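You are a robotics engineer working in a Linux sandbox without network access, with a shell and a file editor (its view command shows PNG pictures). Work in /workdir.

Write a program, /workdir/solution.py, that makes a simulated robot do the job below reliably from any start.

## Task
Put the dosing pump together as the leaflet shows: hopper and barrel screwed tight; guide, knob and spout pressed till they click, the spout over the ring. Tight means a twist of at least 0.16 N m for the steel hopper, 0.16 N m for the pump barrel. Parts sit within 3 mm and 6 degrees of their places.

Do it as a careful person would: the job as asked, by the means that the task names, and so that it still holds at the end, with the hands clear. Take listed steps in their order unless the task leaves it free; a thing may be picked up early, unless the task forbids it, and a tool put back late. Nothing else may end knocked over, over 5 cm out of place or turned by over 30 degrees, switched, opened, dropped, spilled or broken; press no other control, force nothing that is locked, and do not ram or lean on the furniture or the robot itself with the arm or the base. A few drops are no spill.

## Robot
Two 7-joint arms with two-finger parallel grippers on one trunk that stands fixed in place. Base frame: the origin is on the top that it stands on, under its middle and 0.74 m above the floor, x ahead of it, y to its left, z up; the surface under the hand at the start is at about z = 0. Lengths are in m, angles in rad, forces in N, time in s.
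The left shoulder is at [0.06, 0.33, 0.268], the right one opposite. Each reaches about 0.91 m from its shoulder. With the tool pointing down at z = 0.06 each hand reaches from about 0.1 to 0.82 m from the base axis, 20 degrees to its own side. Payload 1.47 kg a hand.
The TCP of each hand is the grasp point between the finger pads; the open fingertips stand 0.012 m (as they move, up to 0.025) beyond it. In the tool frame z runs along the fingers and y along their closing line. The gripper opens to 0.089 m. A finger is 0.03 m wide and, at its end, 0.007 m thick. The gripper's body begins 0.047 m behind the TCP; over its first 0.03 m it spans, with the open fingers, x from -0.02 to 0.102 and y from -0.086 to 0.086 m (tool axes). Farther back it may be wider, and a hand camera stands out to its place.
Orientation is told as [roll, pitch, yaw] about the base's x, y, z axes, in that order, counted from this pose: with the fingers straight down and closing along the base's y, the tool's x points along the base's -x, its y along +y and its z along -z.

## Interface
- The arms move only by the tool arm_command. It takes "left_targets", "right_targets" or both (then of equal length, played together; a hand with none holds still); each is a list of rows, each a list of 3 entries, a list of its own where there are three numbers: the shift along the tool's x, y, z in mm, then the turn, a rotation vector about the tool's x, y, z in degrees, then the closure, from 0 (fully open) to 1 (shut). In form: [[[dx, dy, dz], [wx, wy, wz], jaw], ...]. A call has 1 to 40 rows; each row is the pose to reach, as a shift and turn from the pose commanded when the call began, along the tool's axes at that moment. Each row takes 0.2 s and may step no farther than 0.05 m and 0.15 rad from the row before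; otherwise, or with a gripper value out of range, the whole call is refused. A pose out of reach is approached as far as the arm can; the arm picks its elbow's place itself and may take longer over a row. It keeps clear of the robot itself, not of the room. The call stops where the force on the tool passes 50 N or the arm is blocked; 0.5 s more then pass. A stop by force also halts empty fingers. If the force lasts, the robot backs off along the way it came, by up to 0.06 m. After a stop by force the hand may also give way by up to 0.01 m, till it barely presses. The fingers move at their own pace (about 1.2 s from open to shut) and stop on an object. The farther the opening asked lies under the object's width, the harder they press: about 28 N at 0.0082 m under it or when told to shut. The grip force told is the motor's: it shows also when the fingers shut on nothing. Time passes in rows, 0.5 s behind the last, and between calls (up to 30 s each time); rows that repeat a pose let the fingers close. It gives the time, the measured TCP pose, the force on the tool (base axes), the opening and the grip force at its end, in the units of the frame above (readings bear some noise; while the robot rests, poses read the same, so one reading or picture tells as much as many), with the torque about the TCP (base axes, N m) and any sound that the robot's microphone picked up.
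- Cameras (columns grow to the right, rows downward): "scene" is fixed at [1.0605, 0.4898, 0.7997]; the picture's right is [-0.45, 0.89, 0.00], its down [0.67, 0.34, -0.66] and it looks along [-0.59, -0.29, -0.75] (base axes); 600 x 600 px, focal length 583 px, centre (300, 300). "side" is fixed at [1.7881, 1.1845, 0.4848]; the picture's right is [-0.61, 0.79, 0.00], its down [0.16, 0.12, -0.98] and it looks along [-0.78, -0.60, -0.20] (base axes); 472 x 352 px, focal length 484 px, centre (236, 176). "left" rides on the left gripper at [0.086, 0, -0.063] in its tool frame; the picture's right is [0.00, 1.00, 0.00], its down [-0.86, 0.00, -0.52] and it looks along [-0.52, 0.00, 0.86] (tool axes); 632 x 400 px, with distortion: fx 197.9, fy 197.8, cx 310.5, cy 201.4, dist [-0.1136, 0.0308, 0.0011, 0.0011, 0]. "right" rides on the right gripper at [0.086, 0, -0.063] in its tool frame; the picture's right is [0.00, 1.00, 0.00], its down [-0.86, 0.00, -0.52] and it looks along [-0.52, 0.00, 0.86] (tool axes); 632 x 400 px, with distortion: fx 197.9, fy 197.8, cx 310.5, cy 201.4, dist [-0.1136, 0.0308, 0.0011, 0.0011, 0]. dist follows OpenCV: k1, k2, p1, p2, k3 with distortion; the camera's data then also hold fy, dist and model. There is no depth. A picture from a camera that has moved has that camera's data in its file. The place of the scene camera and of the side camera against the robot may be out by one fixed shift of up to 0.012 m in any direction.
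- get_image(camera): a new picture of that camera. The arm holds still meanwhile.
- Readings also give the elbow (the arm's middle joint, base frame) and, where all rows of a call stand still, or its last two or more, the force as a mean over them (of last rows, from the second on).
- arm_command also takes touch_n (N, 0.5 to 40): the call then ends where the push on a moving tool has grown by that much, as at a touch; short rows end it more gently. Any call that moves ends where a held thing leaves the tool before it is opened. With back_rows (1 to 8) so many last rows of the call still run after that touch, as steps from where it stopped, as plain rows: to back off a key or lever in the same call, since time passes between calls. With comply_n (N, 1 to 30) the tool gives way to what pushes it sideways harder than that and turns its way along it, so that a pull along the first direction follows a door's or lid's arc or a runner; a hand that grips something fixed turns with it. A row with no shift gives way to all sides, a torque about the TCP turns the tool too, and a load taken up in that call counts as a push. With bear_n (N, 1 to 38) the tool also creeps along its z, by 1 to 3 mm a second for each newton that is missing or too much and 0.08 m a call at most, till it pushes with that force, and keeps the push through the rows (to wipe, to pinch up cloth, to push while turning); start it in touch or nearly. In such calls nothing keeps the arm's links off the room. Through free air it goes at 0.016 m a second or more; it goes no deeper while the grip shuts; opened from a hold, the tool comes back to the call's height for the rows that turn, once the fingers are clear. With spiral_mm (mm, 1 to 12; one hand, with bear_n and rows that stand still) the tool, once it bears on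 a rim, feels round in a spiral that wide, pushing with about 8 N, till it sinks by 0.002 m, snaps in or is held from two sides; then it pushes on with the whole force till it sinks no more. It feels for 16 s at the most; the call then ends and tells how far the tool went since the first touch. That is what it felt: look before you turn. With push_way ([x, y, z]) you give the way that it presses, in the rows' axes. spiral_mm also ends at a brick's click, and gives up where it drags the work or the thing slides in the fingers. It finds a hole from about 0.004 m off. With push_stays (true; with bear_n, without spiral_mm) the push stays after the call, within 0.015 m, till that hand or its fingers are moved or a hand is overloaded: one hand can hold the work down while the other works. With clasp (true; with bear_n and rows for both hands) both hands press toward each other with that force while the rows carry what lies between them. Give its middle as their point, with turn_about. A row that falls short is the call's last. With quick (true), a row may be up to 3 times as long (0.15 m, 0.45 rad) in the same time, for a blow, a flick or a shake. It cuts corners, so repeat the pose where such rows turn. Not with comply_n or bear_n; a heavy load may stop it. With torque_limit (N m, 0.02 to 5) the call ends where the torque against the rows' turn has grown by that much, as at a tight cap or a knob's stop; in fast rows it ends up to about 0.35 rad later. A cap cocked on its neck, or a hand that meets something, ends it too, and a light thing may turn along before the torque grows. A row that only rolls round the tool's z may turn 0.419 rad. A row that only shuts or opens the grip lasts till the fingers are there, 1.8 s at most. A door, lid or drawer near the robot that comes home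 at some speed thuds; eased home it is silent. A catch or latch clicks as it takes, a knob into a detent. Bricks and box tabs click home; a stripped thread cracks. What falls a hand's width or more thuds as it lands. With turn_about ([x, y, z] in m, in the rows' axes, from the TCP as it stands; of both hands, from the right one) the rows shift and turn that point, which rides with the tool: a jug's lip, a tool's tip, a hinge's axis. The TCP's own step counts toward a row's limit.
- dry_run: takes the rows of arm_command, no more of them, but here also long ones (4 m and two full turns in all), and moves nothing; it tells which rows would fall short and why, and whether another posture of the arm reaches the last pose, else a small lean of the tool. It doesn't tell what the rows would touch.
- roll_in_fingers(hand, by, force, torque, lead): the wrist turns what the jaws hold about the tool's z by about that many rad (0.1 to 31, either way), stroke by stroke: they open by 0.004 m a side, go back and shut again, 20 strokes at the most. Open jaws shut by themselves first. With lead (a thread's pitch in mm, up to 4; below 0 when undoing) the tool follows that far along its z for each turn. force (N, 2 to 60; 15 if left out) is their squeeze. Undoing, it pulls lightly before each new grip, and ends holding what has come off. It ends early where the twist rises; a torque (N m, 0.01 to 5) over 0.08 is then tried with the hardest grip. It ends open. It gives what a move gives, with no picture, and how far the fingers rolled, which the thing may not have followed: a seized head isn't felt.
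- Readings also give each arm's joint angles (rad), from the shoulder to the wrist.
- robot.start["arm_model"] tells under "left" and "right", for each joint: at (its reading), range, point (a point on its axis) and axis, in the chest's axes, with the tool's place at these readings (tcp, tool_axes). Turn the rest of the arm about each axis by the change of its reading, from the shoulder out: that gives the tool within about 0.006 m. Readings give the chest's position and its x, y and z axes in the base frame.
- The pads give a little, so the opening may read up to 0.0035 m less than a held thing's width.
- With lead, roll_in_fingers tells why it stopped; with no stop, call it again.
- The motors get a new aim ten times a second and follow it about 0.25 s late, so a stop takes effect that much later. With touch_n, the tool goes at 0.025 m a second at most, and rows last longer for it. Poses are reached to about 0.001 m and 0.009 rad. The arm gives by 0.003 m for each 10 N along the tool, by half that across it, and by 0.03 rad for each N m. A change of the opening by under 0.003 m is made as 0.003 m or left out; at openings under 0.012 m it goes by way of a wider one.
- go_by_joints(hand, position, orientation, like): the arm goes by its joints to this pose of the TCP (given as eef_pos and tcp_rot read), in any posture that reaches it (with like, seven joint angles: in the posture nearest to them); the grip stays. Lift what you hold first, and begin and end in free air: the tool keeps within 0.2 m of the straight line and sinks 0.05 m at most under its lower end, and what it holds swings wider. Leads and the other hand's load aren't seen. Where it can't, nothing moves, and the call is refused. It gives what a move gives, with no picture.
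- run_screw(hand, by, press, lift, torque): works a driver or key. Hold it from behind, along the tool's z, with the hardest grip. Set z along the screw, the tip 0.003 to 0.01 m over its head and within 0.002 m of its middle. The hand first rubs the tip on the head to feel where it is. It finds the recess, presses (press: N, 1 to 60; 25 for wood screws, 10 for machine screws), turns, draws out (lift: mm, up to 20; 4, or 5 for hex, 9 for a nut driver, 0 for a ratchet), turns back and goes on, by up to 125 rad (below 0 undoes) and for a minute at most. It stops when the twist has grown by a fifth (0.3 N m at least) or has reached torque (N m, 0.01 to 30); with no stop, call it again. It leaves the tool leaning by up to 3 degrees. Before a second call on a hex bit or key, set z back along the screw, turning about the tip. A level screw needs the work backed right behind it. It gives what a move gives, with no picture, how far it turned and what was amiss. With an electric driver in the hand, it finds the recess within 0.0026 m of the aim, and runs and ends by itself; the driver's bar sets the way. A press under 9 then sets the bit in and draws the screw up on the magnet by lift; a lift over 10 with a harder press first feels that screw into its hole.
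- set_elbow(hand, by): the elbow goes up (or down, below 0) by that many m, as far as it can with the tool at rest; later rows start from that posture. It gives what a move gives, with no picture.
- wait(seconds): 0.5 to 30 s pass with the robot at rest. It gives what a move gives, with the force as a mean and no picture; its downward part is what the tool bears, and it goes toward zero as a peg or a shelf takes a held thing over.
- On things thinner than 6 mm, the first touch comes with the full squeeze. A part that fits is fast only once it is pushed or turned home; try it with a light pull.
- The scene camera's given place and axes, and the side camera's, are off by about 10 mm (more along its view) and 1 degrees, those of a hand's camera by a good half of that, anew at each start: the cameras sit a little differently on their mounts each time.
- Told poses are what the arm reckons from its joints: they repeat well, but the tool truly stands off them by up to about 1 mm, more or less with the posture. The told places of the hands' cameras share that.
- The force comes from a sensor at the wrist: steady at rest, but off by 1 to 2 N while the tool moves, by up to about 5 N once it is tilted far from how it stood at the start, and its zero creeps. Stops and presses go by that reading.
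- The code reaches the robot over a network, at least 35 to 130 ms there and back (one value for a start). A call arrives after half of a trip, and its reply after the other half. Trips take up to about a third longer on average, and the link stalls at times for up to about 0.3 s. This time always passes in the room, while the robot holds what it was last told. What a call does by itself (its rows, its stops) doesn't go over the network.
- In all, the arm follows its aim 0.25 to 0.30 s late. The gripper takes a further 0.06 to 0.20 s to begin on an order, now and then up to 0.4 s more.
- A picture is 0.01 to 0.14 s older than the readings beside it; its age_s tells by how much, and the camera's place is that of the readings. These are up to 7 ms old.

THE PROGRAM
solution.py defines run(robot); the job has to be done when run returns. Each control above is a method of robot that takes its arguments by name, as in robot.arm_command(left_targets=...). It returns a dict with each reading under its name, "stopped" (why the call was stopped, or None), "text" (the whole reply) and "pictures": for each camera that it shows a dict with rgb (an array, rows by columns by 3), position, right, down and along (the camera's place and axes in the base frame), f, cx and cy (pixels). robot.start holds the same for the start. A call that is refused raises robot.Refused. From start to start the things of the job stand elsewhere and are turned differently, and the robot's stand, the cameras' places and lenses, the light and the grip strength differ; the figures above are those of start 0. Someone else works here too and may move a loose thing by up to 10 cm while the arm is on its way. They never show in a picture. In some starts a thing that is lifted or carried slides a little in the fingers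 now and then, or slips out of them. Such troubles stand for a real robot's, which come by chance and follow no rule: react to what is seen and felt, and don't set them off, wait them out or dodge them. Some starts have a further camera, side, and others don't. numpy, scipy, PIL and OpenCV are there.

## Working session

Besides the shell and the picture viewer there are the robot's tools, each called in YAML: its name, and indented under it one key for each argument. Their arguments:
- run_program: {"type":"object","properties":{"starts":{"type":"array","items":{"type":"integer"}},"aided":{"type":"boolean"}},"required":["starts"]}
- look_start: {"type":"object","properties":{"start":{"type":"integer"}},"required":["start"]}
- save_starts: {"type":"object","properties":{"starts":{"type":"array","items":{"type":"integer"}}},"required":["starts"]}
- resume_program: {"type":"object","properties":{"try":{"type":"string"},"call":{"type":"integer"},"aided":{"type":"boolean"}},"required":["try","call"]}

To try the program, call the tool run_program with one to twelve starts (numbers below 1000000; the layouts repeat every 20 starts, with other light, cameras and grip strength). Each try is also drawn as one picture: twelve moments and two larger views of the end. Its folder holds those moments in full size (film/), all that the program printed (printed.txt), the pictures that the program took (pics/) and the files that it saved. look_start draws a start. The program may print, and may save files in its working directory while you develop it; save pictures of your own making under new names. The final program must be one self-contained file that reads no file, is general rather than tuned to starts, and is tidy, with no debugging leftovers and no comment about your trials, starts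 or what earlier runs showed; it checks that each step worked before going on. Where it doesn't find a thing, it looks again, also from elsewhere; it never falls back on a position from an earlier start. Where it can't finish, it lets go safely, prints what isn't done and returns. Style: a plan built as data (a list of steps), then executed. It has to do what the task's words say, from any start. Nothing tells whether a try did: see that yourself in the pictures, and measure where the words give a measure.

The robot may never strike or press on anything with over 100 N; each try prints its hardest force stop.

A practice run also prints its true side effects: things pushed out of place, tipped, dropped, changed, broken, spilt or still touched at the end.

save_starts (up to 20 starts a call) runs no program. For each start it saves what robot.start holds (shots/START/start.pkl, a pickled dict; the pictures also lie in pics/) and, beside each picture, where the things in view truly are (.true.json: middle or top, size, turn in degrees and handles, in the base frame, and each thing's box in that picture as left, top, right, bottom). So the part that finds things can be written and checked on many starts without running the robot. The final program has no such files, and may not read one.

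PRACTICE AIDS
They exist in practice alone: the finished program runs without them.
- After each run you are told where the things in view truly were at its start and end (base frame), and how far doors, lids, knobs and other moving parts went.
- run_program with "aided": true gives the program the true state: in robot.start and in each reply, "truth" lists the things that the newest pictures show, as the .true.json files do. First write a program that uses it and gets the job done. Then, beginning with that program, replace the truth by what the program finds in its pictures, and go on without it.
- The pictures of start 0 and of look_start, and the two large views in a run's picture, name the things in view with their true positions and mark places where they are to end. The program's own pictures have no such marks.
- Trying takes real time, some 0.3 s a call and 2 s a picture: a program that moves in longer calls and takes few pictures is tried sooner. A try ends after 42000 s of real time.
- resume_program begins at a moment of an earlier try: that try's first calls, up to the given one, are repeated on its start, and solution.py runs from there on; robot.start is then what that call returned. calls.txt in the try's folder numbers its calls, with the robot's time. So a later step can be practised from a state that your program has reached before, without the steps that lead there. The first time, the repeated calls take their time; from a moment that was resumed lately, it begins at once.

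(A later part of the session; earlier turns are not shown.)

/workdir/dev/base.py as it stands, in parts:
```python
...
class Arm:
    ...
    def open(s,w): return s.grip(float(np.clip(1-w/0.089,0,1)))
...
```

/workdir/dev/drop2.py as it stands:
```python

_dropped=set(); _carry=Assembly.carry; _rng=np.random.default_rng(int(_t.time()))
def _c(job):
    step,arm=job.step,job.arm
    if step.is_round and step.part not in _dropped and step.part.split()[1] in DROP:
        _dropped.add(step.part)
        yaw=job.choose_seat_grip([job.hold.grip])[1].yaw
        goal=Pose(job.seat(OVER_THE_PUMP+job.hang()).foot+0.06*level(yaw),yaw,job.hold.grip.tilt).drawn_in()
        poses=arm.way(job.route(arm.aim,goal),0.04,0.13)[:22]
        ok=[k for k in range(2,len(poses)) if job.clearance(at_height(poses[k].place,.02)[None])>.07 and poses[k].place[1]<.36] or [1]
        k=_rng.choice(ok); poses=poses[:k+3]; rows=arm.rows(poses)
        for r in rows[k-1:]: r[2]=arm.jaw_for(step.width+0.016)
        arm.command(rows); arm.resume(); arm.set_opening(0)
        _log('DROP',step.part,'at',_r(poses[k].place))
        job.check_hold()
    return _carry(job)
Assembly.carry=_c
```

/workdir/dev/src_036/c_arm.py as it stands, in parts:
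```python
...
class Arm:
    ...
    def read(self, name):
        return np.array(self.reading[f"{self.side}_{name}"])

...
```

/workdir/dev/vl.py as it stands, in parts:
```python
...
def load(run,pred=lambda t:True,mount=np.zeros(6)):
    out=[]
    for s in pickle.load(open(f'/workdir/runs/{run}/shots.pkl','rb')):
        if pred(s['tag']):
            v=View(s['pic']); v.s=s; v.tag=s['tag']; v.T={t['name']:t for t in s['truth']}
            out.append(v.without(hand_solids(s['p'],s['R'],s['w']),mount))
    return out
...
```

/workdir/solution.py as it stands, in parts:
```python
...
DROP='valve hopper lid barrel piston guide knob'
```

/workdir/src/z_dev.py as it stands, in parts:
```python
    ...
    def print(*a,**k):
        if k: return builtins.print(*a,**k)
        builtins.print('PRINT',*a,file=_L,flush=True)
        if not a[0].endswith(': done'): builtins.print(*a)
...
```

```bash
cd /workdir && cat /tmp/wide.txt; cat > dev/fl.sh <<'E'
#!/bin/sh
# fl.sh RUN : the fall-recovery lines of the logs
for d in /workdir/runs/$1_*; do echo "== $d"; awk '/DROP/{on=1} / lower /{on=0} on' $d/log.txt | grep -E "DROP|FALLEN|grip tilt|PRINT|weight|set_down|touch_=|dry:|thud|spot (inl|ste|hop|pump [bp][ai][rs]|rod|pis)" | sed -E 's/ +/ /g; s/foot \[[^]]*\]//; s/Tz [-.0-9]+//; s/w [0-9]+ \(left hand\)://' | cut -c1-${2:-150}; done
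E
chmod +x dev/fl.sh; dev/fl.sh 044
```

```text
0   steel hopper  err [283.7 143.8   6. ] lean 79 true 87 shares 0.29 0.24 168s
6   steel hopper  err [ 0.8 -0.7  0.3] lean 78 true 79 shares 0.49 0.17 171s
17  steel hopper  err [ 0.7 -0.4  1. ] lean 77 true 78 shares 0.42 0.24 228s
2   steel hopper  err [-0.1  0.6 -0. ] lean 0 true 0 shares 0.53 0.75 230s
0   pump barrel   err [461.  165.6  -3.1] lean 91 true 96 shares 0.31 0.26 132s
8   pump barrel   err [677.7 102.5   2.2] lean 95 true 96 shares 0.33 0.21 129s
6   pump barrel   err [-0.4 -0.6 -0.2] lean 0 true 0 shares 0.26 0.51 100s
0   pump piston   err [ 199.9 -139.2   -8.3] lean 91 true 91 shares 0.45 0.31 99s
2   pump piston   err [ 0.7  0.8 -0.3] lean 98 true 98 shares 0.54 0.36 99s
6   pump piston   err [ 0.2  0.6 -0.7] lean 101 true 100 shares 0.37 0.31 97s
8   pump piston   err [0.4 0.2 1. ] lean 0 true 0 shares 0.37 0.49 97s
0   hopper lid    err [-0.5  0.2 -1.7] lean 180 true 180 shares 0.59 0.20 0.34 66s
17  hopper lid    err [ 0.2  0.4 -1.3] lean 180 true 180 shares 0.51 0.28 0.34 65s
6   hopper lid    err [-0.8 -0.7 -0.5] lean 0 true 0 shares 0.38 0.21 0.63 66s
0   rod guide     err [ 0.4  1.  -0.8] lean 0 true 180 shares 0.48 0.24 0.52 48s
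2   rod guide     err [-0.7  0.4 -3.7] lean 0 true 180 shares 0.48 0.22 0.53 46s
6   rod guide     err [ 0.3 -0.3 -0.2] lean 0 true 0 shares 0.45 0.27 0.82 46s
8   rod guide     err [-0.2  0.2 -0.5] lean 0 true 0 shares 0.41 0.41 0.74 47s
17  rod guide     err [-1.1 -0.4  0.4] lean 0 true 12 shares 0.37 0.31 0.55 47s
0   piston knob   err [-0.3  0.2 -0.3] lean 180 true 180 shares 0.73 0.47 0.65 101s
2   piston knob   err [-0.   0.5 -1. ] lean 71 true 70 shares 0.42 0.65 0.45 102s
6   piston knob   err [ 0.2 -1.  -0. ] lean 180 true 180 shares 0.70 0.48 0.61 83s
17  piston knob   err [-0.1 -0.4 -0.6] lean 0 true 0 shares 0.43 0.49 0.64 109s
0   inlet valve   err [ 1.2  1.2 -0.2] lean 96 true 97 shares 0.70 0.42 71s
6   inlet valve   err [-1.1 -0.2  3.7] lean 96 true 97 shares 0.64 0.35 47s
17  inlet valve   err [-0.2 -0.3  1.5] lean 97 true 97 shares 0.66 0.31 56s
8   inlet valve   err [0.4 0.9 0. ] lean 0 true 0 shares 0.57 0.68 54s
== /workdir/runs/044_start2
DROP inlet valve at [671.8, 233.1, 259.8]
PRINT inlet valve: it slipped out of the fingers
 FALLEN ([740.5, 229.6, 12.6], 92) TRUE [741.0, 229.0] y138.0 t97 z[1.0, 23.0]
 grip tilt -1.60 1.57 world 0.00 w13 rest 1.69 swivel 2.82
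 spot inlet valve pic 23 moved 1.6 TRUE [741.0, 229.0] y138.0 t97 z[1.0, 23.0]
 spot inlet valve pic 24 moved 1.0 TRUE [741.0, 229.0] y138.0 t97 z[1.0, 23.0]
 #71 t168 touch_=6 p [738.4, 230.4, 32.2] rot [0.0, 0.0, -0.44] F [0.0, -0.6, -0.3]  w28.8 
 weight 0.30 TRUE [741.0, 229.0] y154.0 t98 z[31.0, 52.0]
#73 set_down 
 #78 t188 touch_=3 p [721.3, 280.8, 33.3] rot [0.0, 0.09, 1.57] F [-0.1, -0.6, -0.1]  w18.1   the force on the to 
 FALLEN ([721.0, 281.1, 12.8], 92) TRUE [720.0, 281.0] y-112.0 t97 z[1.0, 23.0]
 grip tilt -0.41 1.57 world 1.20 w13 rest 0.00 swivel -1.51
 spot inlet valve pic 34 moved 3.3 TRUE [720.0, 281.0] y-112.0 t97 z[1.0, 23.0]
 spot inlet valve pic 35 moved 2.7 TRUE [720.0, 281.0] y-112.0 t97 z[1.0, 23.0]
 #110 t250 touch_=6 p [721.2, 305.6, 29.0] rot [0.0, 1.2, 1.53] F [0.1, -1.2, -0.3]  w28.3 
 weight -0.10 TRUE [720.0, 281.0] y-114.0 t97 z[30.0, 53.0]
#112 set_down 
 #116 t269 touch_=3 p [724.8, 297.2, 41.9] rot [0.0, -0.41, -1.84] F [0.0, -0.7, 0.4]  w12.8   the force on the to 
 FALLEN ([720.3, 281.3, 17.7], 0) TRUE [720.0, 281.0] y-97.0 t0 z[4.0, 32.0]
 grip tilt 0.00 None world 0.00 w13 rest 0.00 swivel 0.00
 spot inlet valve pic 45 moved 0.4 TRUE [720.0, 281.0] y-97.0 t0 z[4.0, 32.0]
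 spot inlet valve pic 46 moved 0.2 TRUE [720.0, 281.0] y-97.0 t0 z[4.0, 32.0]
 #145 t326 touch_=6 p [720.0, 281.0, 38.8] rot [-0.0, 0.0, 3.07] F [0.4, -0.3, -0.3]  w34.9 
 weight 0.70 TRUE [720.0, 281.0] y-97.0 t0 z[34.0, 62.0]
 spot pump base pic 47 moved 0.7 TRUE [506.0, 285.0] y144.0 t0 z[0.0, 90.0]
 spot pump base pic 48 moved 0.6 TRUE [506.0, 285.0] y144.0 t0 z[0.0, 90.0]
DROP steel hopper at [751.6, 183.8, 264.8]
PRINT steel hopper: it slipped out of the fingers
 FALLEN ([837.3, 130.8, 39.9], 72) TRUE [837.0, 130.0] y-151.0 t71 z[-16.0, 95.0]
 grip tilt 2.06 -1.57 world 0.80 w59 rest 1.45 swivel -0.53
 spot steel hopper pic 61 moved 1.5 TRUE [837.0, 130.0] y-151.0 t71 z[-16.0, 95.0]
 spot steel hopper pic 62 moved 0.1 TRUE [837.0, 130.0] y-151.0 t71 z[-16.0, 95.0]
 #206 t451 touch_=6 p [847.2, 119.4, 50.1] rot [-0.0, 0.8, 2.35] F [0.2, -1.2, 0.4]  w74.8 
 weight 1.70 TRUE [837.0, 129.0] y-151.0 t71 z[13.0, 123.0]
#208 set_down 
 #212 t468 touch_=3 p [716.1, 262.7, 42.1] rot [0.0, 0.62, 1.31] F [0.6, -1.0, -1.8]  w57.5   the force on the to 
 FALLEN ([722.0, 279.4, 33.2], 79) TRUE [722.0, 279.0] y154.0 t79 z[-17.0, 84.0]
 grip tilt -0.48 1.57 world 0.90 w59 rest 0.00 swivel 1.42
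 spot steel hopper pic 72 moved 1.0 TRUE [722.0, 279.0] y154.0 t79 z[-17.0, 84.0]
 spot steel hopper pic 73 moved 0.4 TRUE [722.0, 279.0] y154.0 t79 z[-17.0, 84.0]
 #241 t536 touch_=6 p [714.7, 254.3, 41.0] rot [-0.01, 0.9, -1.84] F [0.3, 0.2, -0.2]  w74.3 
 weight 2.40 TRUE [722.0, 278.0] y155.0 t80 z[13.0, 112.0]
#243 set_down 
 #247 t553 touch_=3 p [720.9, 283.7, 84.0] rot [-0.0, -0.47, -1.83] F [0.4, -1.0, -1.9]  w56.7   the force on the to 
 FALLEN ([720.3, 282.4, 53.5], 0) TRUE [720.0, 282.0] y120.0 t0 z[4.0, 102.0]
 grip tilt 0.00 None world 0.00 w59 rest 0.00 swivel 0.00
 spot steel hopper pic 83 moved 0.6 TRUE [720.0, 282.0] y120.0 t0 z[4.0, 102.0]
 spot steel hopper pic 84 moved 0.1 TRUE [720.0, 282.0] y120.0 t0 z[4.0, 102.0]
 #275 t624 touch_=6 p [719.8, 283.2, 91.5] rot [0.0, -0.0, 3.07] F [0.4, -0.5, -0.5]  w88.8 
 weight 2.10 TRUE [720.0, 283.0] y120.0 t0 z[33.0, 132.0]
 spot pump base pic 85 moved 1.1 TRUE [506.0, 285.0] y144.0 t0 z[0.0, 90.0]
 spot pump base pic 86 moved 0.3 TRUE [506.0, 285.0] y144.0 t0 z[0.0, 90.0]
DROP hopper lid at [795.8, 280.3, 165.0]
PRINT hopper lid: it slipped out of the fingers
 FALLEN ([798.9, 275.7, 17.9], 0) TRUE [798.0, 275.0] y-170.0 t0 z[4.0, 32.0]
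 grip tilt 0.25 None world 0.25 w18 rest 0.00 swivel 0.00
 spot hopper lid pic 100 moved 0.4 TRUE [798.0, 275.0] y-170.0 t0 z[4.0, 32.0]
 spot hopper lid pic 101 moved 0.1 TRUE [798.0, 275.0] y-170.0 t0 z[4.0, 32.0]
 #375 t835 touch_=6 p [801.5, 275.8, 44.3] rot [0.0, 0.25, 3.07] F [0.0, -0.6, -0.7]  w44.1 
 weight 0.80 TRUE [798.0, 276.0] y-170.0 t0 z[34.0, 62.0]
 spot pump base pic 102 moved 1.1 TRUE [506.0, 285.0] y144.0 t0 z[0.0, 90.0]
 spot pump base pic 103 moved 0.2 TRUE [506.0, 285.0] y144.0 t0 z[0.0, 90.0]
DROP pump barrel at [244.9, 169.6, 177.5]
PRINT pump barrel: it slipped out of the fingers
 FALLEN ([243.6, 170.3, 41.6], 0) TRUE [243.0, 171.0] y-178.0 t0 z[4.0, 79.0]
 grip tilt 0.00 None world 0.00 w32 rest 0.00 swivel 0.00
 spot pump barrel pic 116 moved 0.1 TRUE [243.0, 171.0] y-178.0 t0 z[4.0, 79.0]
 spot pump barrel pic 117 moved 0.2 TRUE [243.0, 171.0] y-178.0 t0 z[4.0, 79.0]
 #437 t956 touch_=6 p [243.7, 171.2, 86.0] rot [0.0, 0.0, 2.43] F [0.5, -0.5, -0.5]  w54.8 
 weight 1.20 TRUE [243.0, 171.0] y-178.0 t0 z[34.0, 110.0]
 spot pump base pic 118 moved 0.3 TRUE [506.0, 285.0] y144.0 t0 z[0.0, 90.0]
 spot pump base pic 119 moved 0.5 TRUE [506.0, 285.0] y144.0 t0 z[0.0, 90.0]
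DROP pump piston at [325.2, 169.7, 199.5]
PRINT pump piston: it slipped out of the fingers
 FALLEN ([309.7, 44.2, 7.8], 90) TRUE [283.0, 192.0] y-115.0 t96 z[-8.0, 36.0]
PRINT pump piston: the hand has no room or no reach for it
PRINT pump piston: the hand has no room or no reach for it
PRINT pump piston: the hand has no room or no reach for it
PRINT pump piston: the hand has no room or no reach for it
PRINT pump piston: the hand has no room or no reach for it
PRINT Not done: pump piston, rod guide, piston knob, filling spout (the hand has no room or no reach for it)
== /workdir/runs/044_start7
DROP inlet valve at [714.9, 317.8, 260.4]
PRINT inlet valve: it slipped out of the fingers
 FALLEN ([725.8, 291.7, 11.9], 100) TRUE [728.0, 292.0] y-168.0 t97 z[-1.0, 26.0]
 grip tilt 0.00 0.0 world 0.00 w28 rest 1.69 swivel 0.24
 spot inlet valve pic 21 moved 2.4 TRUE [728.0, 292.0] y-168.0 t97 z[-1.0, 26.0]
 spot inlet valve pic 22 moved 1.5 TRUE [728.0, 292.0] y-168.0 t97 z[-1.0, 26.0]
 #65 t156 touch_=6 p [735.5, 293.5, 31.4] rot [0.0, -0.0, -2.98] F [-0.2, 0.0, 0.2]  w44.0 
 weight 0.30 TRUE [728.0, 291.0] y-168.0 t97 z[28.0, 55.0]
#67 set_down 
 #71 t173 touch_=3 p [742.5, 297.7, 31.6] rot [0.0, 0.0, 0.78] F [-0.7, -0.2, 0.4]  w28.8   the force on the to 
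 FALLEN ([746.1, 301.4, 11.0], 94) TRUE [748.0, 301.0] y48.0 t97 z[-2.0, 27.0]
 grip tilt -0.43 1.57 world 1.20 w13 rest 0.00 swivel -0.77
 spot inlet valve pic 32 moved 3.8 TRUE [748.0, 301.0] y48.0 t97 z[-2.0, 27.0]
 spot inlet valve pic 33 moved 0.7 TRUE [748.0, 301.0] y48.0 t97 z[-2.0, 27.0]
 #105 t236 touch_=6 p [733.1, 317.4, 28.2] rot [-0.01, 1.2, 2.32] F [-0.8, -0.2, -0.4]  w29.7 
 weight 0.50 TRUE [747.0, 301.0] y50.0 t97 z[28.0, 56.0]
#107 set_down 
 #111 t254 touch_=3 p [748.6, 322.9, 39.8] rot [0.0, -0.43, -1.57] F [-0.5, -0.3, 0.5]  w12.8   the force on the to 
 FALLEN ([746.9, 307.9, 16.2], 0) TRUE [749.0, 308.0] y143.0 t0 z[4.0, 32.0]
 grip tilt 0.00 None world 0.00 w13 rest 0.00 swivel 0.00
 spot inlet valve pic 43 moved 1.1 TRUE [749.0, 308.0] y143.0 t0 z[4.0, 32.0]
 spot inlet valve pic 44 moved 0.3 TRUE [749.0, 308.0] y143.0 t0 z[4.0, 32.0]
 #143 t312 touch_=6 p [746.7, 307.6, 38.1] rot [0.0, -0.0, 3.11] F [-0.3, 0.1, 0.0]  w34.8 
 weight 0.40 TRUE [748.0, 307.0] y143.0 t0 z[34.0, 62.0]
 spot pump base pic 45 moved 0.4 TRUE [561.0, 207.0] y116.0 t0 z[0.0, 90.0]
 spot pump base pic 46 moved 0.6 TRUE [561.0, 207.0] y116.0 t0 z[0.0, 90.0]
DROP steel hopper at [790.4, 193.9, 211.1]
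PRINT steel hopper: it slipped out of the fingers
 FALLEN ([811.6, 187.5, 51.2], 0) TRUE [813.0, 188.0] y175.0 t0 z[4.0, 102.0]
 grip tilt 0.40 None world 0.40 w59 rest 0.00 swivel 0.00
 spot steel hopper pic 59 moved 1.3 TRUE [813.0, 188.0] y175.0 t0 z[4.0, 102.0]
 spot steel hopper pic 60 moved 0.3 TRUE [813.0, 188.0] y175.0 t0 z[4.0, 102.0]
 #200 t429 touch_=6 p [814.6, 188.4, 92.7] rot [0.0, 0.4, 2.96] F [-0.4, -0.5, -0.3]  w88.4 
 weight 1.90 TRUE [813.0, 188.0] y175.0 t0 z[33.0, 132.0]
 spot pump base pic 61 moved 0.5 TRUE [561.0, 207.0] y116.0 t0 z[0.0, 90.0]
 spot pump base pic 62 moved 0.4 TRUE [561.0, 207.0] y116.0 t0 z[0.0, 90.0]
DROP hopper lid at [689.7, 279.9, 264.8]
PRINT hopper lid: it slipped out of the fingers
 FALLEN ([763.6, 320.9, 3.5], 180) TRUE [764.0, 321.0] y-132.0 t142 z[-15.0, 53.0]
 grip tilt -1.94 1.57 world 1.20 w60 rest 1.42 swivel -0.20
 spot hopper lid pic 77 moved 4.6 TRUE [764.0, 321.0] y-132.0 t142 z[-15.0, 53.0]
PRINT hopper lid: the hopper lid is not where it was
 FALLEN ([765.0, 320.0, 3.4], 180) TRUE [764.0, 321.0] y-132.0 t142 z[-15.0, 53.0]
 grip tilt -1.94 1.57 world 1.20 w60 rest 1.42 swivel -0.20
 spot hopper lid pic 88 moved 3.3 TRUE [764.0, 321.0] y-132.0 t142 z[-15.0, 53.0]
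PRINT hopper lid: the hopper lid is not where it was
PRINT hopper lid: the arm stopped short (out of reach)
PRINT hopper lid: the arm stopped short (out of reach)
PRINT hopper lid: the arm stopped short (out of reach)
PRINT Not done: hopper lid, pump barrel, pump piston, rod guide, piston knob, filling spout (the arm stopped short (out of reach))
```

```bash
cd /workdir; tail -42 runs/044_start7/log.txt | grep -v "follow\|FIND" | cut -c1-330
```

```text
    FALLEN ([765.0, 320.0, 3.4], 180) TRUE [764.0, 321.0] y-132.0 t142 z[-15.0, 53.0]
    grip tilt -1.94 1.57 world 1.20 w60 rest 1.42 swivel -0.20
    elbow [0.33, 0.31, 0.4] [0.14, 0.95, -0.36, 1.85, -0.45, -0.95, 0.46]
    spot hopper lid pic 88 moved 3.3 TRUE [764.0, 321.0] y-132.0 t142 z[-15.0, 53.0]
PRINT hopper lid: the hopper lid is not where it was
#337 recover 
#338 attempt hopper lid
#338 survey 
   #348 t741  p [660.0, 252.0, 220.9] rot [0.0, 0.36, -2.85] F [0.3, -0.2, -0.4] Tz 0.03 w75.9   ['left hand out of reach, approached as far as the arm can: row 4 (row 4: joint 7 at its end (1 is at the should']
PRINT hopper lid: the arm stopped short (out of reach)
#348 recover 
   #349 t742  p [658.9, 252.1, 226.8] rot [0.0, 0.36, -2.86] F [0.1, 0.1, -0.6] Tz 0.00 w75.9   ['left hand out of reach, approached as far as the arm can: row 1 (row 1: joint 6, 7 at its end (1 is at the sho']
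#349 attempt hopper lid
#349 survey 
   #350 t743  p [657.2, 252.6, 237.0] rot [0.0, 0.37, -2.86] F [-0.1, -0.2, -0.5] Tz 0.02 w75.9   ['left hand out of reach, approached as far as the arm can: row 2 (row 2: joint 6, 7 at its end (1 is at the sho']
PRINT hopper lid: the arm stopped short (out of reach)
#350 recover 
   #351 t744  p [655.7, 253.1, 245.5] rot [0.0, 0.37, -2.86] F [0.0, -0.4, -0.4] Tz 0.04 w75.9   ['left hand out of reach, approached as far as the arm can: row 1 (row 1: joint 6, 7 at its end (1 is at the sho']
#351 attempt hopper lid
#351 survey 
   #361 t758  p [660.4, 252.5, 220.7] rot [-0.0, 0.37, -2.86] F [-0.2, 0.0, -0.3] Tz 0.01 w75.9   ['left hand out of reach, approached as far as the arm can: row 4 (row 4: joint 7 at its end (1 is at the should']
PRINT hopper lid: the arm stopped short (out of reach)
#361 recover 
   #362 t759  p [658.3, 253.4, 236.7] rot [-0.0, 0.37, -2.86] F [0.0, -0.2, -0.3] Tz 0.03 w75.9   ['left hand out of reach, approached as far as the arm can: row 2 (row 2: joint 6, 7 at its end (1 is at the sho']
PRINT Not done: hopper lid, pump barrel, pump piston, rod guide, piston knob, filling spout (the arm stopped short (out of reach))
#362 withdraw 
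   #363 t760  p [657.0, 253.6, 248.6] rot [0.01, 0.38, -2.86] F [-0.2, 0.0, -0.5] Tz 0.01 w75.9   ['left hand out of reach, approached as far as the arm can: row 1 (row 1: joint 6, 7 at its end (1 is at the sho']
end calls 363 t 759.9 cpu 408
```

```bash
cd /workdir && python3 - <<'E'
import glob,re,numpy as np
np.set_printoptions(precision=2,suppress=True)
Q=[]
for f in glob.glob('runs/03[56]_*/log.txt'):
    Q+=[eval(m) for m in re.findall(r'elbow \[.*?\] (\[.*\])',open(f).read())]
Q=np.array(Q); print(len(Q)); print(Q.min(0)); print(np.median(Q,0)); print(Q.max(0))
for f in glob.glob('runs/044_*/log.txt'): print(re.findall(r'elbow \[.*?\] (\[.*\])',open(f).read()))
import pickle
s=pickle.load(open('shots/0/start.pkl','rb')); print([j['range'] for j in s['arm_model']['left']['joints']] if 'joints' in s['arm_model']['left'] else s['arm_model']['left'])
E
grep -rn "go_by_joints" dev/*.py | head -5
```

```text
76
[-0.22 -1.23 -0.48  0.76 -0.35  0.6  -2.51]
[ 0.21 -0.56  0.08  2.78 -0.02  1.06 -0.03]
[0.96 1.06 0.41 3.05 1.51 1.44 2.5 ]
['[-0.16, 0.41, 0.26, 1.75, -0.12, 1.0, 0.08]', '[0.04, 0.44, 0.2, 1.7, -0.1, 1.01, 0.52]', '[0.05, 0.91, 0.17, 1.03, -0.14, 1.21, 2.88]', '[-0.46, 1.14, 0.3, 1.0, 0.87, 1.5, -2.11]', '[-0.09, 0.43, 0.19, 1.71, -0.1, 1.0, 0.07]', '[0.06, 0.61, 0.19, 1.49, -0.14, 0.8, 0.09]', '[0.16, 1.0, 0.07, 1.08, 0.82, 0.51, -1.22]', '[0.22, 0.89, 0.28, 1.24, -1.12, 1.43, 2.14]', '[-0.15, 0.44, 0.26, 1.7, -0.13, 1.02, 0.08]', '[-0.03, 0.57, 0.12, 1.56, -0.09, 0.77, 0.06]', '[-2.69, -0.64, 2.66, 1.52, 0.39, 0.82, -0.23]', '[-2.24, 0.78, 2.96, 2.86, -0.16, 1.07, 0.14]', '[-2.28, 0.79, 2.99, 2.86, -0.12, 1.07, 0.1]', '[-2.37, 0.91, 2.92, 2.91, -0.2, 1.13, 0.18]']
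['[-0.1, 0.5, 0.14, 1.6, -0.08, 1.05, 0.05]', '[-0.15, 0.45, 0.26, 1.68, -0.13, 1.02, 0.34]', '[-0.28, 0.66, 0.1, 1.8, 1.75, 0.88, -2.43]', '[0.14, 0.52, -0.14, 1.57, 0.08, 1.06, -0.05]', '[0.24, 0.64, -0.07, 1.43, 0.06, 0.82, -0.04]', '[0.24, 0.63, -0.07, 1.52, 0.06, 0.59, -0.03]', '[0.04, 0.66, 0.0, 1.42, -0.01, 0.82, 0.01]', '[0.02, 0.65, -0.05, 1.82, 2.7, 0.56, -2.82]', '[0.14, 0.95, -0.36, 1.85, -0.45, -0.95, 0.46]']
{'at': [-0.64193, -0.3447, 0.10175, 2.20191, 0.03595, 1.28369, 2.5871], 'range': [[-3.05433, 3.05433], [-2.02458, 2.05949], [-3.05433, 3.05433], [-0.05236, 3.15905], [-3.05433, 3.05433], [-1.65806, 3.10669], [-3.05433, 3.05433]], 'point': [[0.06, 0.33, 0.0], [0.06, 0.33, 0.0], [-0.0193, 0.2707, 0.2758], [0.0233, 0.2959, 0.2935], [0.3223, 0.4785, 0.2705], [0.3223, 0.4785, 0.2705], [0.3868, 0.5186, 0.1734]], 'axis': [[0.0, 0.0, -1.0], [-0.5987, 0.801, 0.0], [0.2706, 0.2023, -0.9412], [-0.519, 0.8541, 0.0343], [-0.8143, -0.5062, 0.2839], [-0.528, 0.8493, -0.0001], [0.0006, 0.0005, 1.0]], 'slides': [False, False, False, False, False, False, False], 'tcp': [0.3867, 0.5185, 0.0236], 'tool_axes': [[-1.0, -0.0016, 0.0006], [-0.0016, 1.0, -0.0005], [-0.0006, -0.0005, -1.0]]}
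```

```bash
cd /workdir; ls; wc -l src/*; cat build.sh; cat src/a_head.py
```

```text
build.sh
dev
pics
runs
shots
solution.py
src
start0
view
  184 src/a_head.py
  392 src/b_sight.py
   82 src/b_zeyes.py
  215 src/c_arm.py
  573 src/d_task.py
   72 src/z_dev.py
 1518 total
#!/bin/sh
# build.sh [final | N (index of the step to resume at)]
cd /workdir; cat src/a_head.py src/b_sight.py src/c_arm.py src/b_zeyes.py src/d_task.py > solution.py
[ "$1" = final ] || { cat src/z_dev.py >> solution.py; echo "RESUME_AT=${1:-0}" >> solution.py; }
cd /tmp && python3 -c "import sys; sys.path.insert(0,'/workdir'); sys.dont_write_bytecode=True; import solution"
"""Assembles the dosing pump with the left hand, guided by that hand's camera."""
from copy import copy
from dataclasses import dataclass, replace
from itertools import cycle, product
from operator import itemgetter

import cv2
import numpy as np
from scipy.optimize import least_squares
from scipy.spatial.transform import Rotation

PI = np.pi
UP = np.array([0.0, 0.0, 1.0])

# The robot. Lengths are in m, angles in rad, forces in N.
SHOULDER = np.array([0.06, 0.33, 0.268])
TOOL_DOWN = np.diag([-1.0, 1.0, -1.0])
FULL_OPENING = 0.089
FINGER_REACH = 0.025  # how far the fingertips may stand beyond the TCP
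CAMERA_PLACE = np.array([0.086, 0.0, -0.063])
RIGHT_HAND_REST = (0.33, -0.40, 0.45)

# Seeing.
MOUNT_SPREAD = np.array([0.004, 0.004, 0.008, 0.012, 0.012, 0.012])  # how far the camera may sit off its told place
SIGHT = 0.42                         # the distance up to which the camera shows a part well
GLIMPSED, SEEN, SURE, PLAIN = 0.24, 0.32, 0.42, 0.50  # shares of an outline that lie on edges of the picture
WORK_AREA = (0.12, 0.04, 0.92, 0.46)  # least x and y, greatest x and y
LEAFLET_FOOT, LEAFLET_SLOPE = 0.10, 0.7  # it keeps to y < foot - slope * z
VIEWPOINTS = [  # x, y, z, swivel of the wrist, tilt
    (0.40, 0.30, 0.27, 2.0, 0.3), (0.30, 0.22, 0.22, 0.6, 0.2), (0.44, 0.22, 0.22, 0.0, 0.3),
    (0.66, 0.27, 0.20, 0.0, 0.4), (0.66, 0.22, 0.20, -1.2, 0.3), (0.54, 0.22, 0.20, -2.6, 0.0),
    (0.52, 0.20, 0.20, -1.4, 0.0), (0.55, 0.22, 0.20, 0.0, 0.0), (0.50, 0.24, 0.20, 1.4, 0.0)]

# The pump. Seats are given in the frame of its base plate.
PUMP = "pump base"
HOPPER_SEAT = (-0.062, 0.020)
BARREL_SEAT = (0.008, 0.020)
SPOUT_SEAT = (0.066, 0.020)
TRAY_FLOOR, SPOUT_HOLDER = 0.004, 0.0245  # heights at which the parts stand at first
OVER_LOOSE_PARTS, OVER_THE_PUMP = 0.125, 0.225
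RELEASE = 0.010  # how far the fingers open to come off a part
THREAD_PITCH = 0.003
TIGHT = 0.22  # N m, with a margin over the 0.16 asked for
ATTEMPTS = 6
PECKS = 32    # tries at finding the way into a seat ...
FEELERS = [(0.0009 * (i + j % 2 / 2), 0.0008 * j)  # ... on this honeycomb, along the pads and across them
           for i in range(-7, 8) for j in range(-4, 5)]
SAGS = (0.10, 0.09, -0.19)  # after a round of them in vain: how much more the spout is taken to sag in the fingers
TILTS = np.arange(-0.55, 1.21, 0.05)  # at which the hand can work near the table


@dataclass(frozen=True)
class Grip:
    """A way to put the fingers on a part."""
    width: float          # between the fingers
    opening: float        # of the fingers on their way in
    pad: float            # height over the part's foot at which the pads meet it
    depth: float = 0.0    # distance of that point from the fingertips
    tilt: float = 0.0     # of the hand, when the part is upright
    facing: float = None  # the hand's yaw against a part that isn't round or that lies on its side
    aside: float = 0.0    # how far off the pads' middle the part sits, toward their lower corner
    rest: float = 0.0     # the lean at which the hand sets the part down

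    def may_swivel(self, place):
        return self.facing is None or place.lean > 3

    def pose(self, place, yaw):
        """The hand's pose on a part at a place, at or near a yaw."""
        if not self.may_swivel(place):
            yaw += wrap(place.yaw + self.facing - yaw)
        tilt = self.tilt + place.lean * np.sin(self.facing or 0.0)
        pad = np.array([-self.aside, 0, fingertip(self.width) - self.depth])
        return Pose.putting(pad, place.world(self.pad * UP), yaw, tilt)

    def tilted(self, tilt, aside=0.0, facing=None):
        """With the hand at a tilt, and so much higher that the fingertips' lower corners keep off a flange."""
        return replace(self, tilt=tilt, aside=aside, facing=facing, pad=self.pad + (0.013 - aside) * abs(np.sin(tilt)))

    def from_above(self):
        return [self] + [self.tilted(tilt, 0.008) for tilt in (0.25, 0.4, 0.55)]

    def from_behind(self, tilts, skews=(0.0,)):
        """With the hand leaning away from the spout's tube, its camera on either side."""
        return [self.tilted(side * tilt, facing=side * PI / 2 - skew)
                for side in (1, -1) for tilt in tilts for skew in skews]


@dataclass(frozen=True)
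class Step:
    """One panel of the leaflet: a part, where it goes, how to hold it and how it is fixed."""
    part: str
    seat: tuple
    entry: float           # height of the part's foot where it first meets its seat
    loose: float           # ... where it comes to rest
    home: float            # ... once it is fixed
    grips: list            # to carry it by
    screwed: bool = False
    presses: list = ()     # the grips that press it till it clicks
    slack: float = 0.0     # allowance for a slide in the fingers, where the camera can't measure that
    gauged: bool = False   # whether a longer slide is measured by touch
    heft: float = np.inf   # a greater load means that its holder comes along

    @property
    def width(self):
        return self.grips[0].width

    @property
    def is_round(self):
        return self.grips[0].facing is None


PLAN = [
    Step("inlet valve", HOPPER_SEAT, 0.090, 0.078, 0.078, Grip(0.013, 0.035, 0.018, 0.0075).from_above(),
         slack=0.006, gauged=True),
    Step("steel hopper", HOPPER_SEAT, 0.106, 0.084, 0.078, Grip(0.059, 0.089, 0.078, 0.012).from_above(), screwed=True),
    Step("hopper lid", HOPPER_SEAT, 0.176, 0.1695, 0.1695, Grip(0.018, 0.044, 0.0185, 0.006).from_above()),
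    Step("pump barrel", BARREL_SEAT, 0.090, 0.084, 0.078, Grip(0.0316, 0.055, 0.067, 0.009).from_above(), screwed=True),
    Step("pump piston", BARREL_SEAT, 0.153, 0.078, 0.078, Grip(0.010, 0.035, 0.092, 0.012).from_above(), slack=0.012),
    Step("rod guide", BARREL_SEAT, 0.182, 0.146, 0.145, Grip(0.039, 0.060, 0.008, 0.006).from_above(),
         presses=[Grip(0.017, 0.017, 0.021)]),
    Step("piston knob", BARREL_SEAT, 0.182, 0.175, 0.174, Grip(0.030, 0.052, 0.018, 0.014).from_above(),
         presses=[Grip(0.0, 0.0, 0.030)]),
    Step("filling spout", SPOUT_SEAT, 0.078, 0.065, 0.064,
         Grip(0.019, 0.040, 0.0202, 0.003).from_behind((0.46, 0.54, 0.62, 0.7), (0.0, 0.15, 0.3)),
         presses=Grip(0.0064, 0.016, 0.0340).from_behind((0.52, 0.58)), slack=0.003, heft=1.6),
]


class Trouble(Exception):
    """A move or a check went wrong; the step may be tried again."""


def wrap(angle):
    return (angle + PI) % (2 * PI) - PI


def turn(*vector):
    return Rotation.from_rotvec(vector).as_matrix()


def level(angle):
    return np.array([np.cos(angle), np.sin(angle), 0.0])


def at_height(point, z):
    return np.array([point[0], point[1], z])


@dataclass(frozen=True)
class Place:
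    """Where a thing is: the middle of its foot, and its axes."""
    foot: np.ndarray
    axes: np.ndarray

    @property
    def yaw(self):
        return np.arctan2(self.axes[1, 0], self.axes[0, 0])

    @property
    def lean(self):
        return np.arctan2(np.hypot(*self.axes[:2, 2]), self.axes[2, 2])

    @property
    def is_lying(self):
        return np.sin(self.lean) > 0.5

    @property
    def surroundings(self):
        return *self.foot[:2] - 0.12, *self.foot[:2] + 0.12

    def world(self, points):
        return self.foot + points @ self.axes.T

    def local(self, points):
        return (points - self.foot) @ self.axes

    def moved(self, x=0.0, y=0.0, yaw=0.0, z=0.0, lean=0.0):
        return Place(self.foot + [x, y, z], turn(0, 0, yaw) @ self.axes @ turn(-lean, 0, 0))


def standing(foot, yaw=0.0, lean=0.0):
    return Place(np.array(foot, float), np.eye(3)).moved(yaw=yaw, lean=lean)
```

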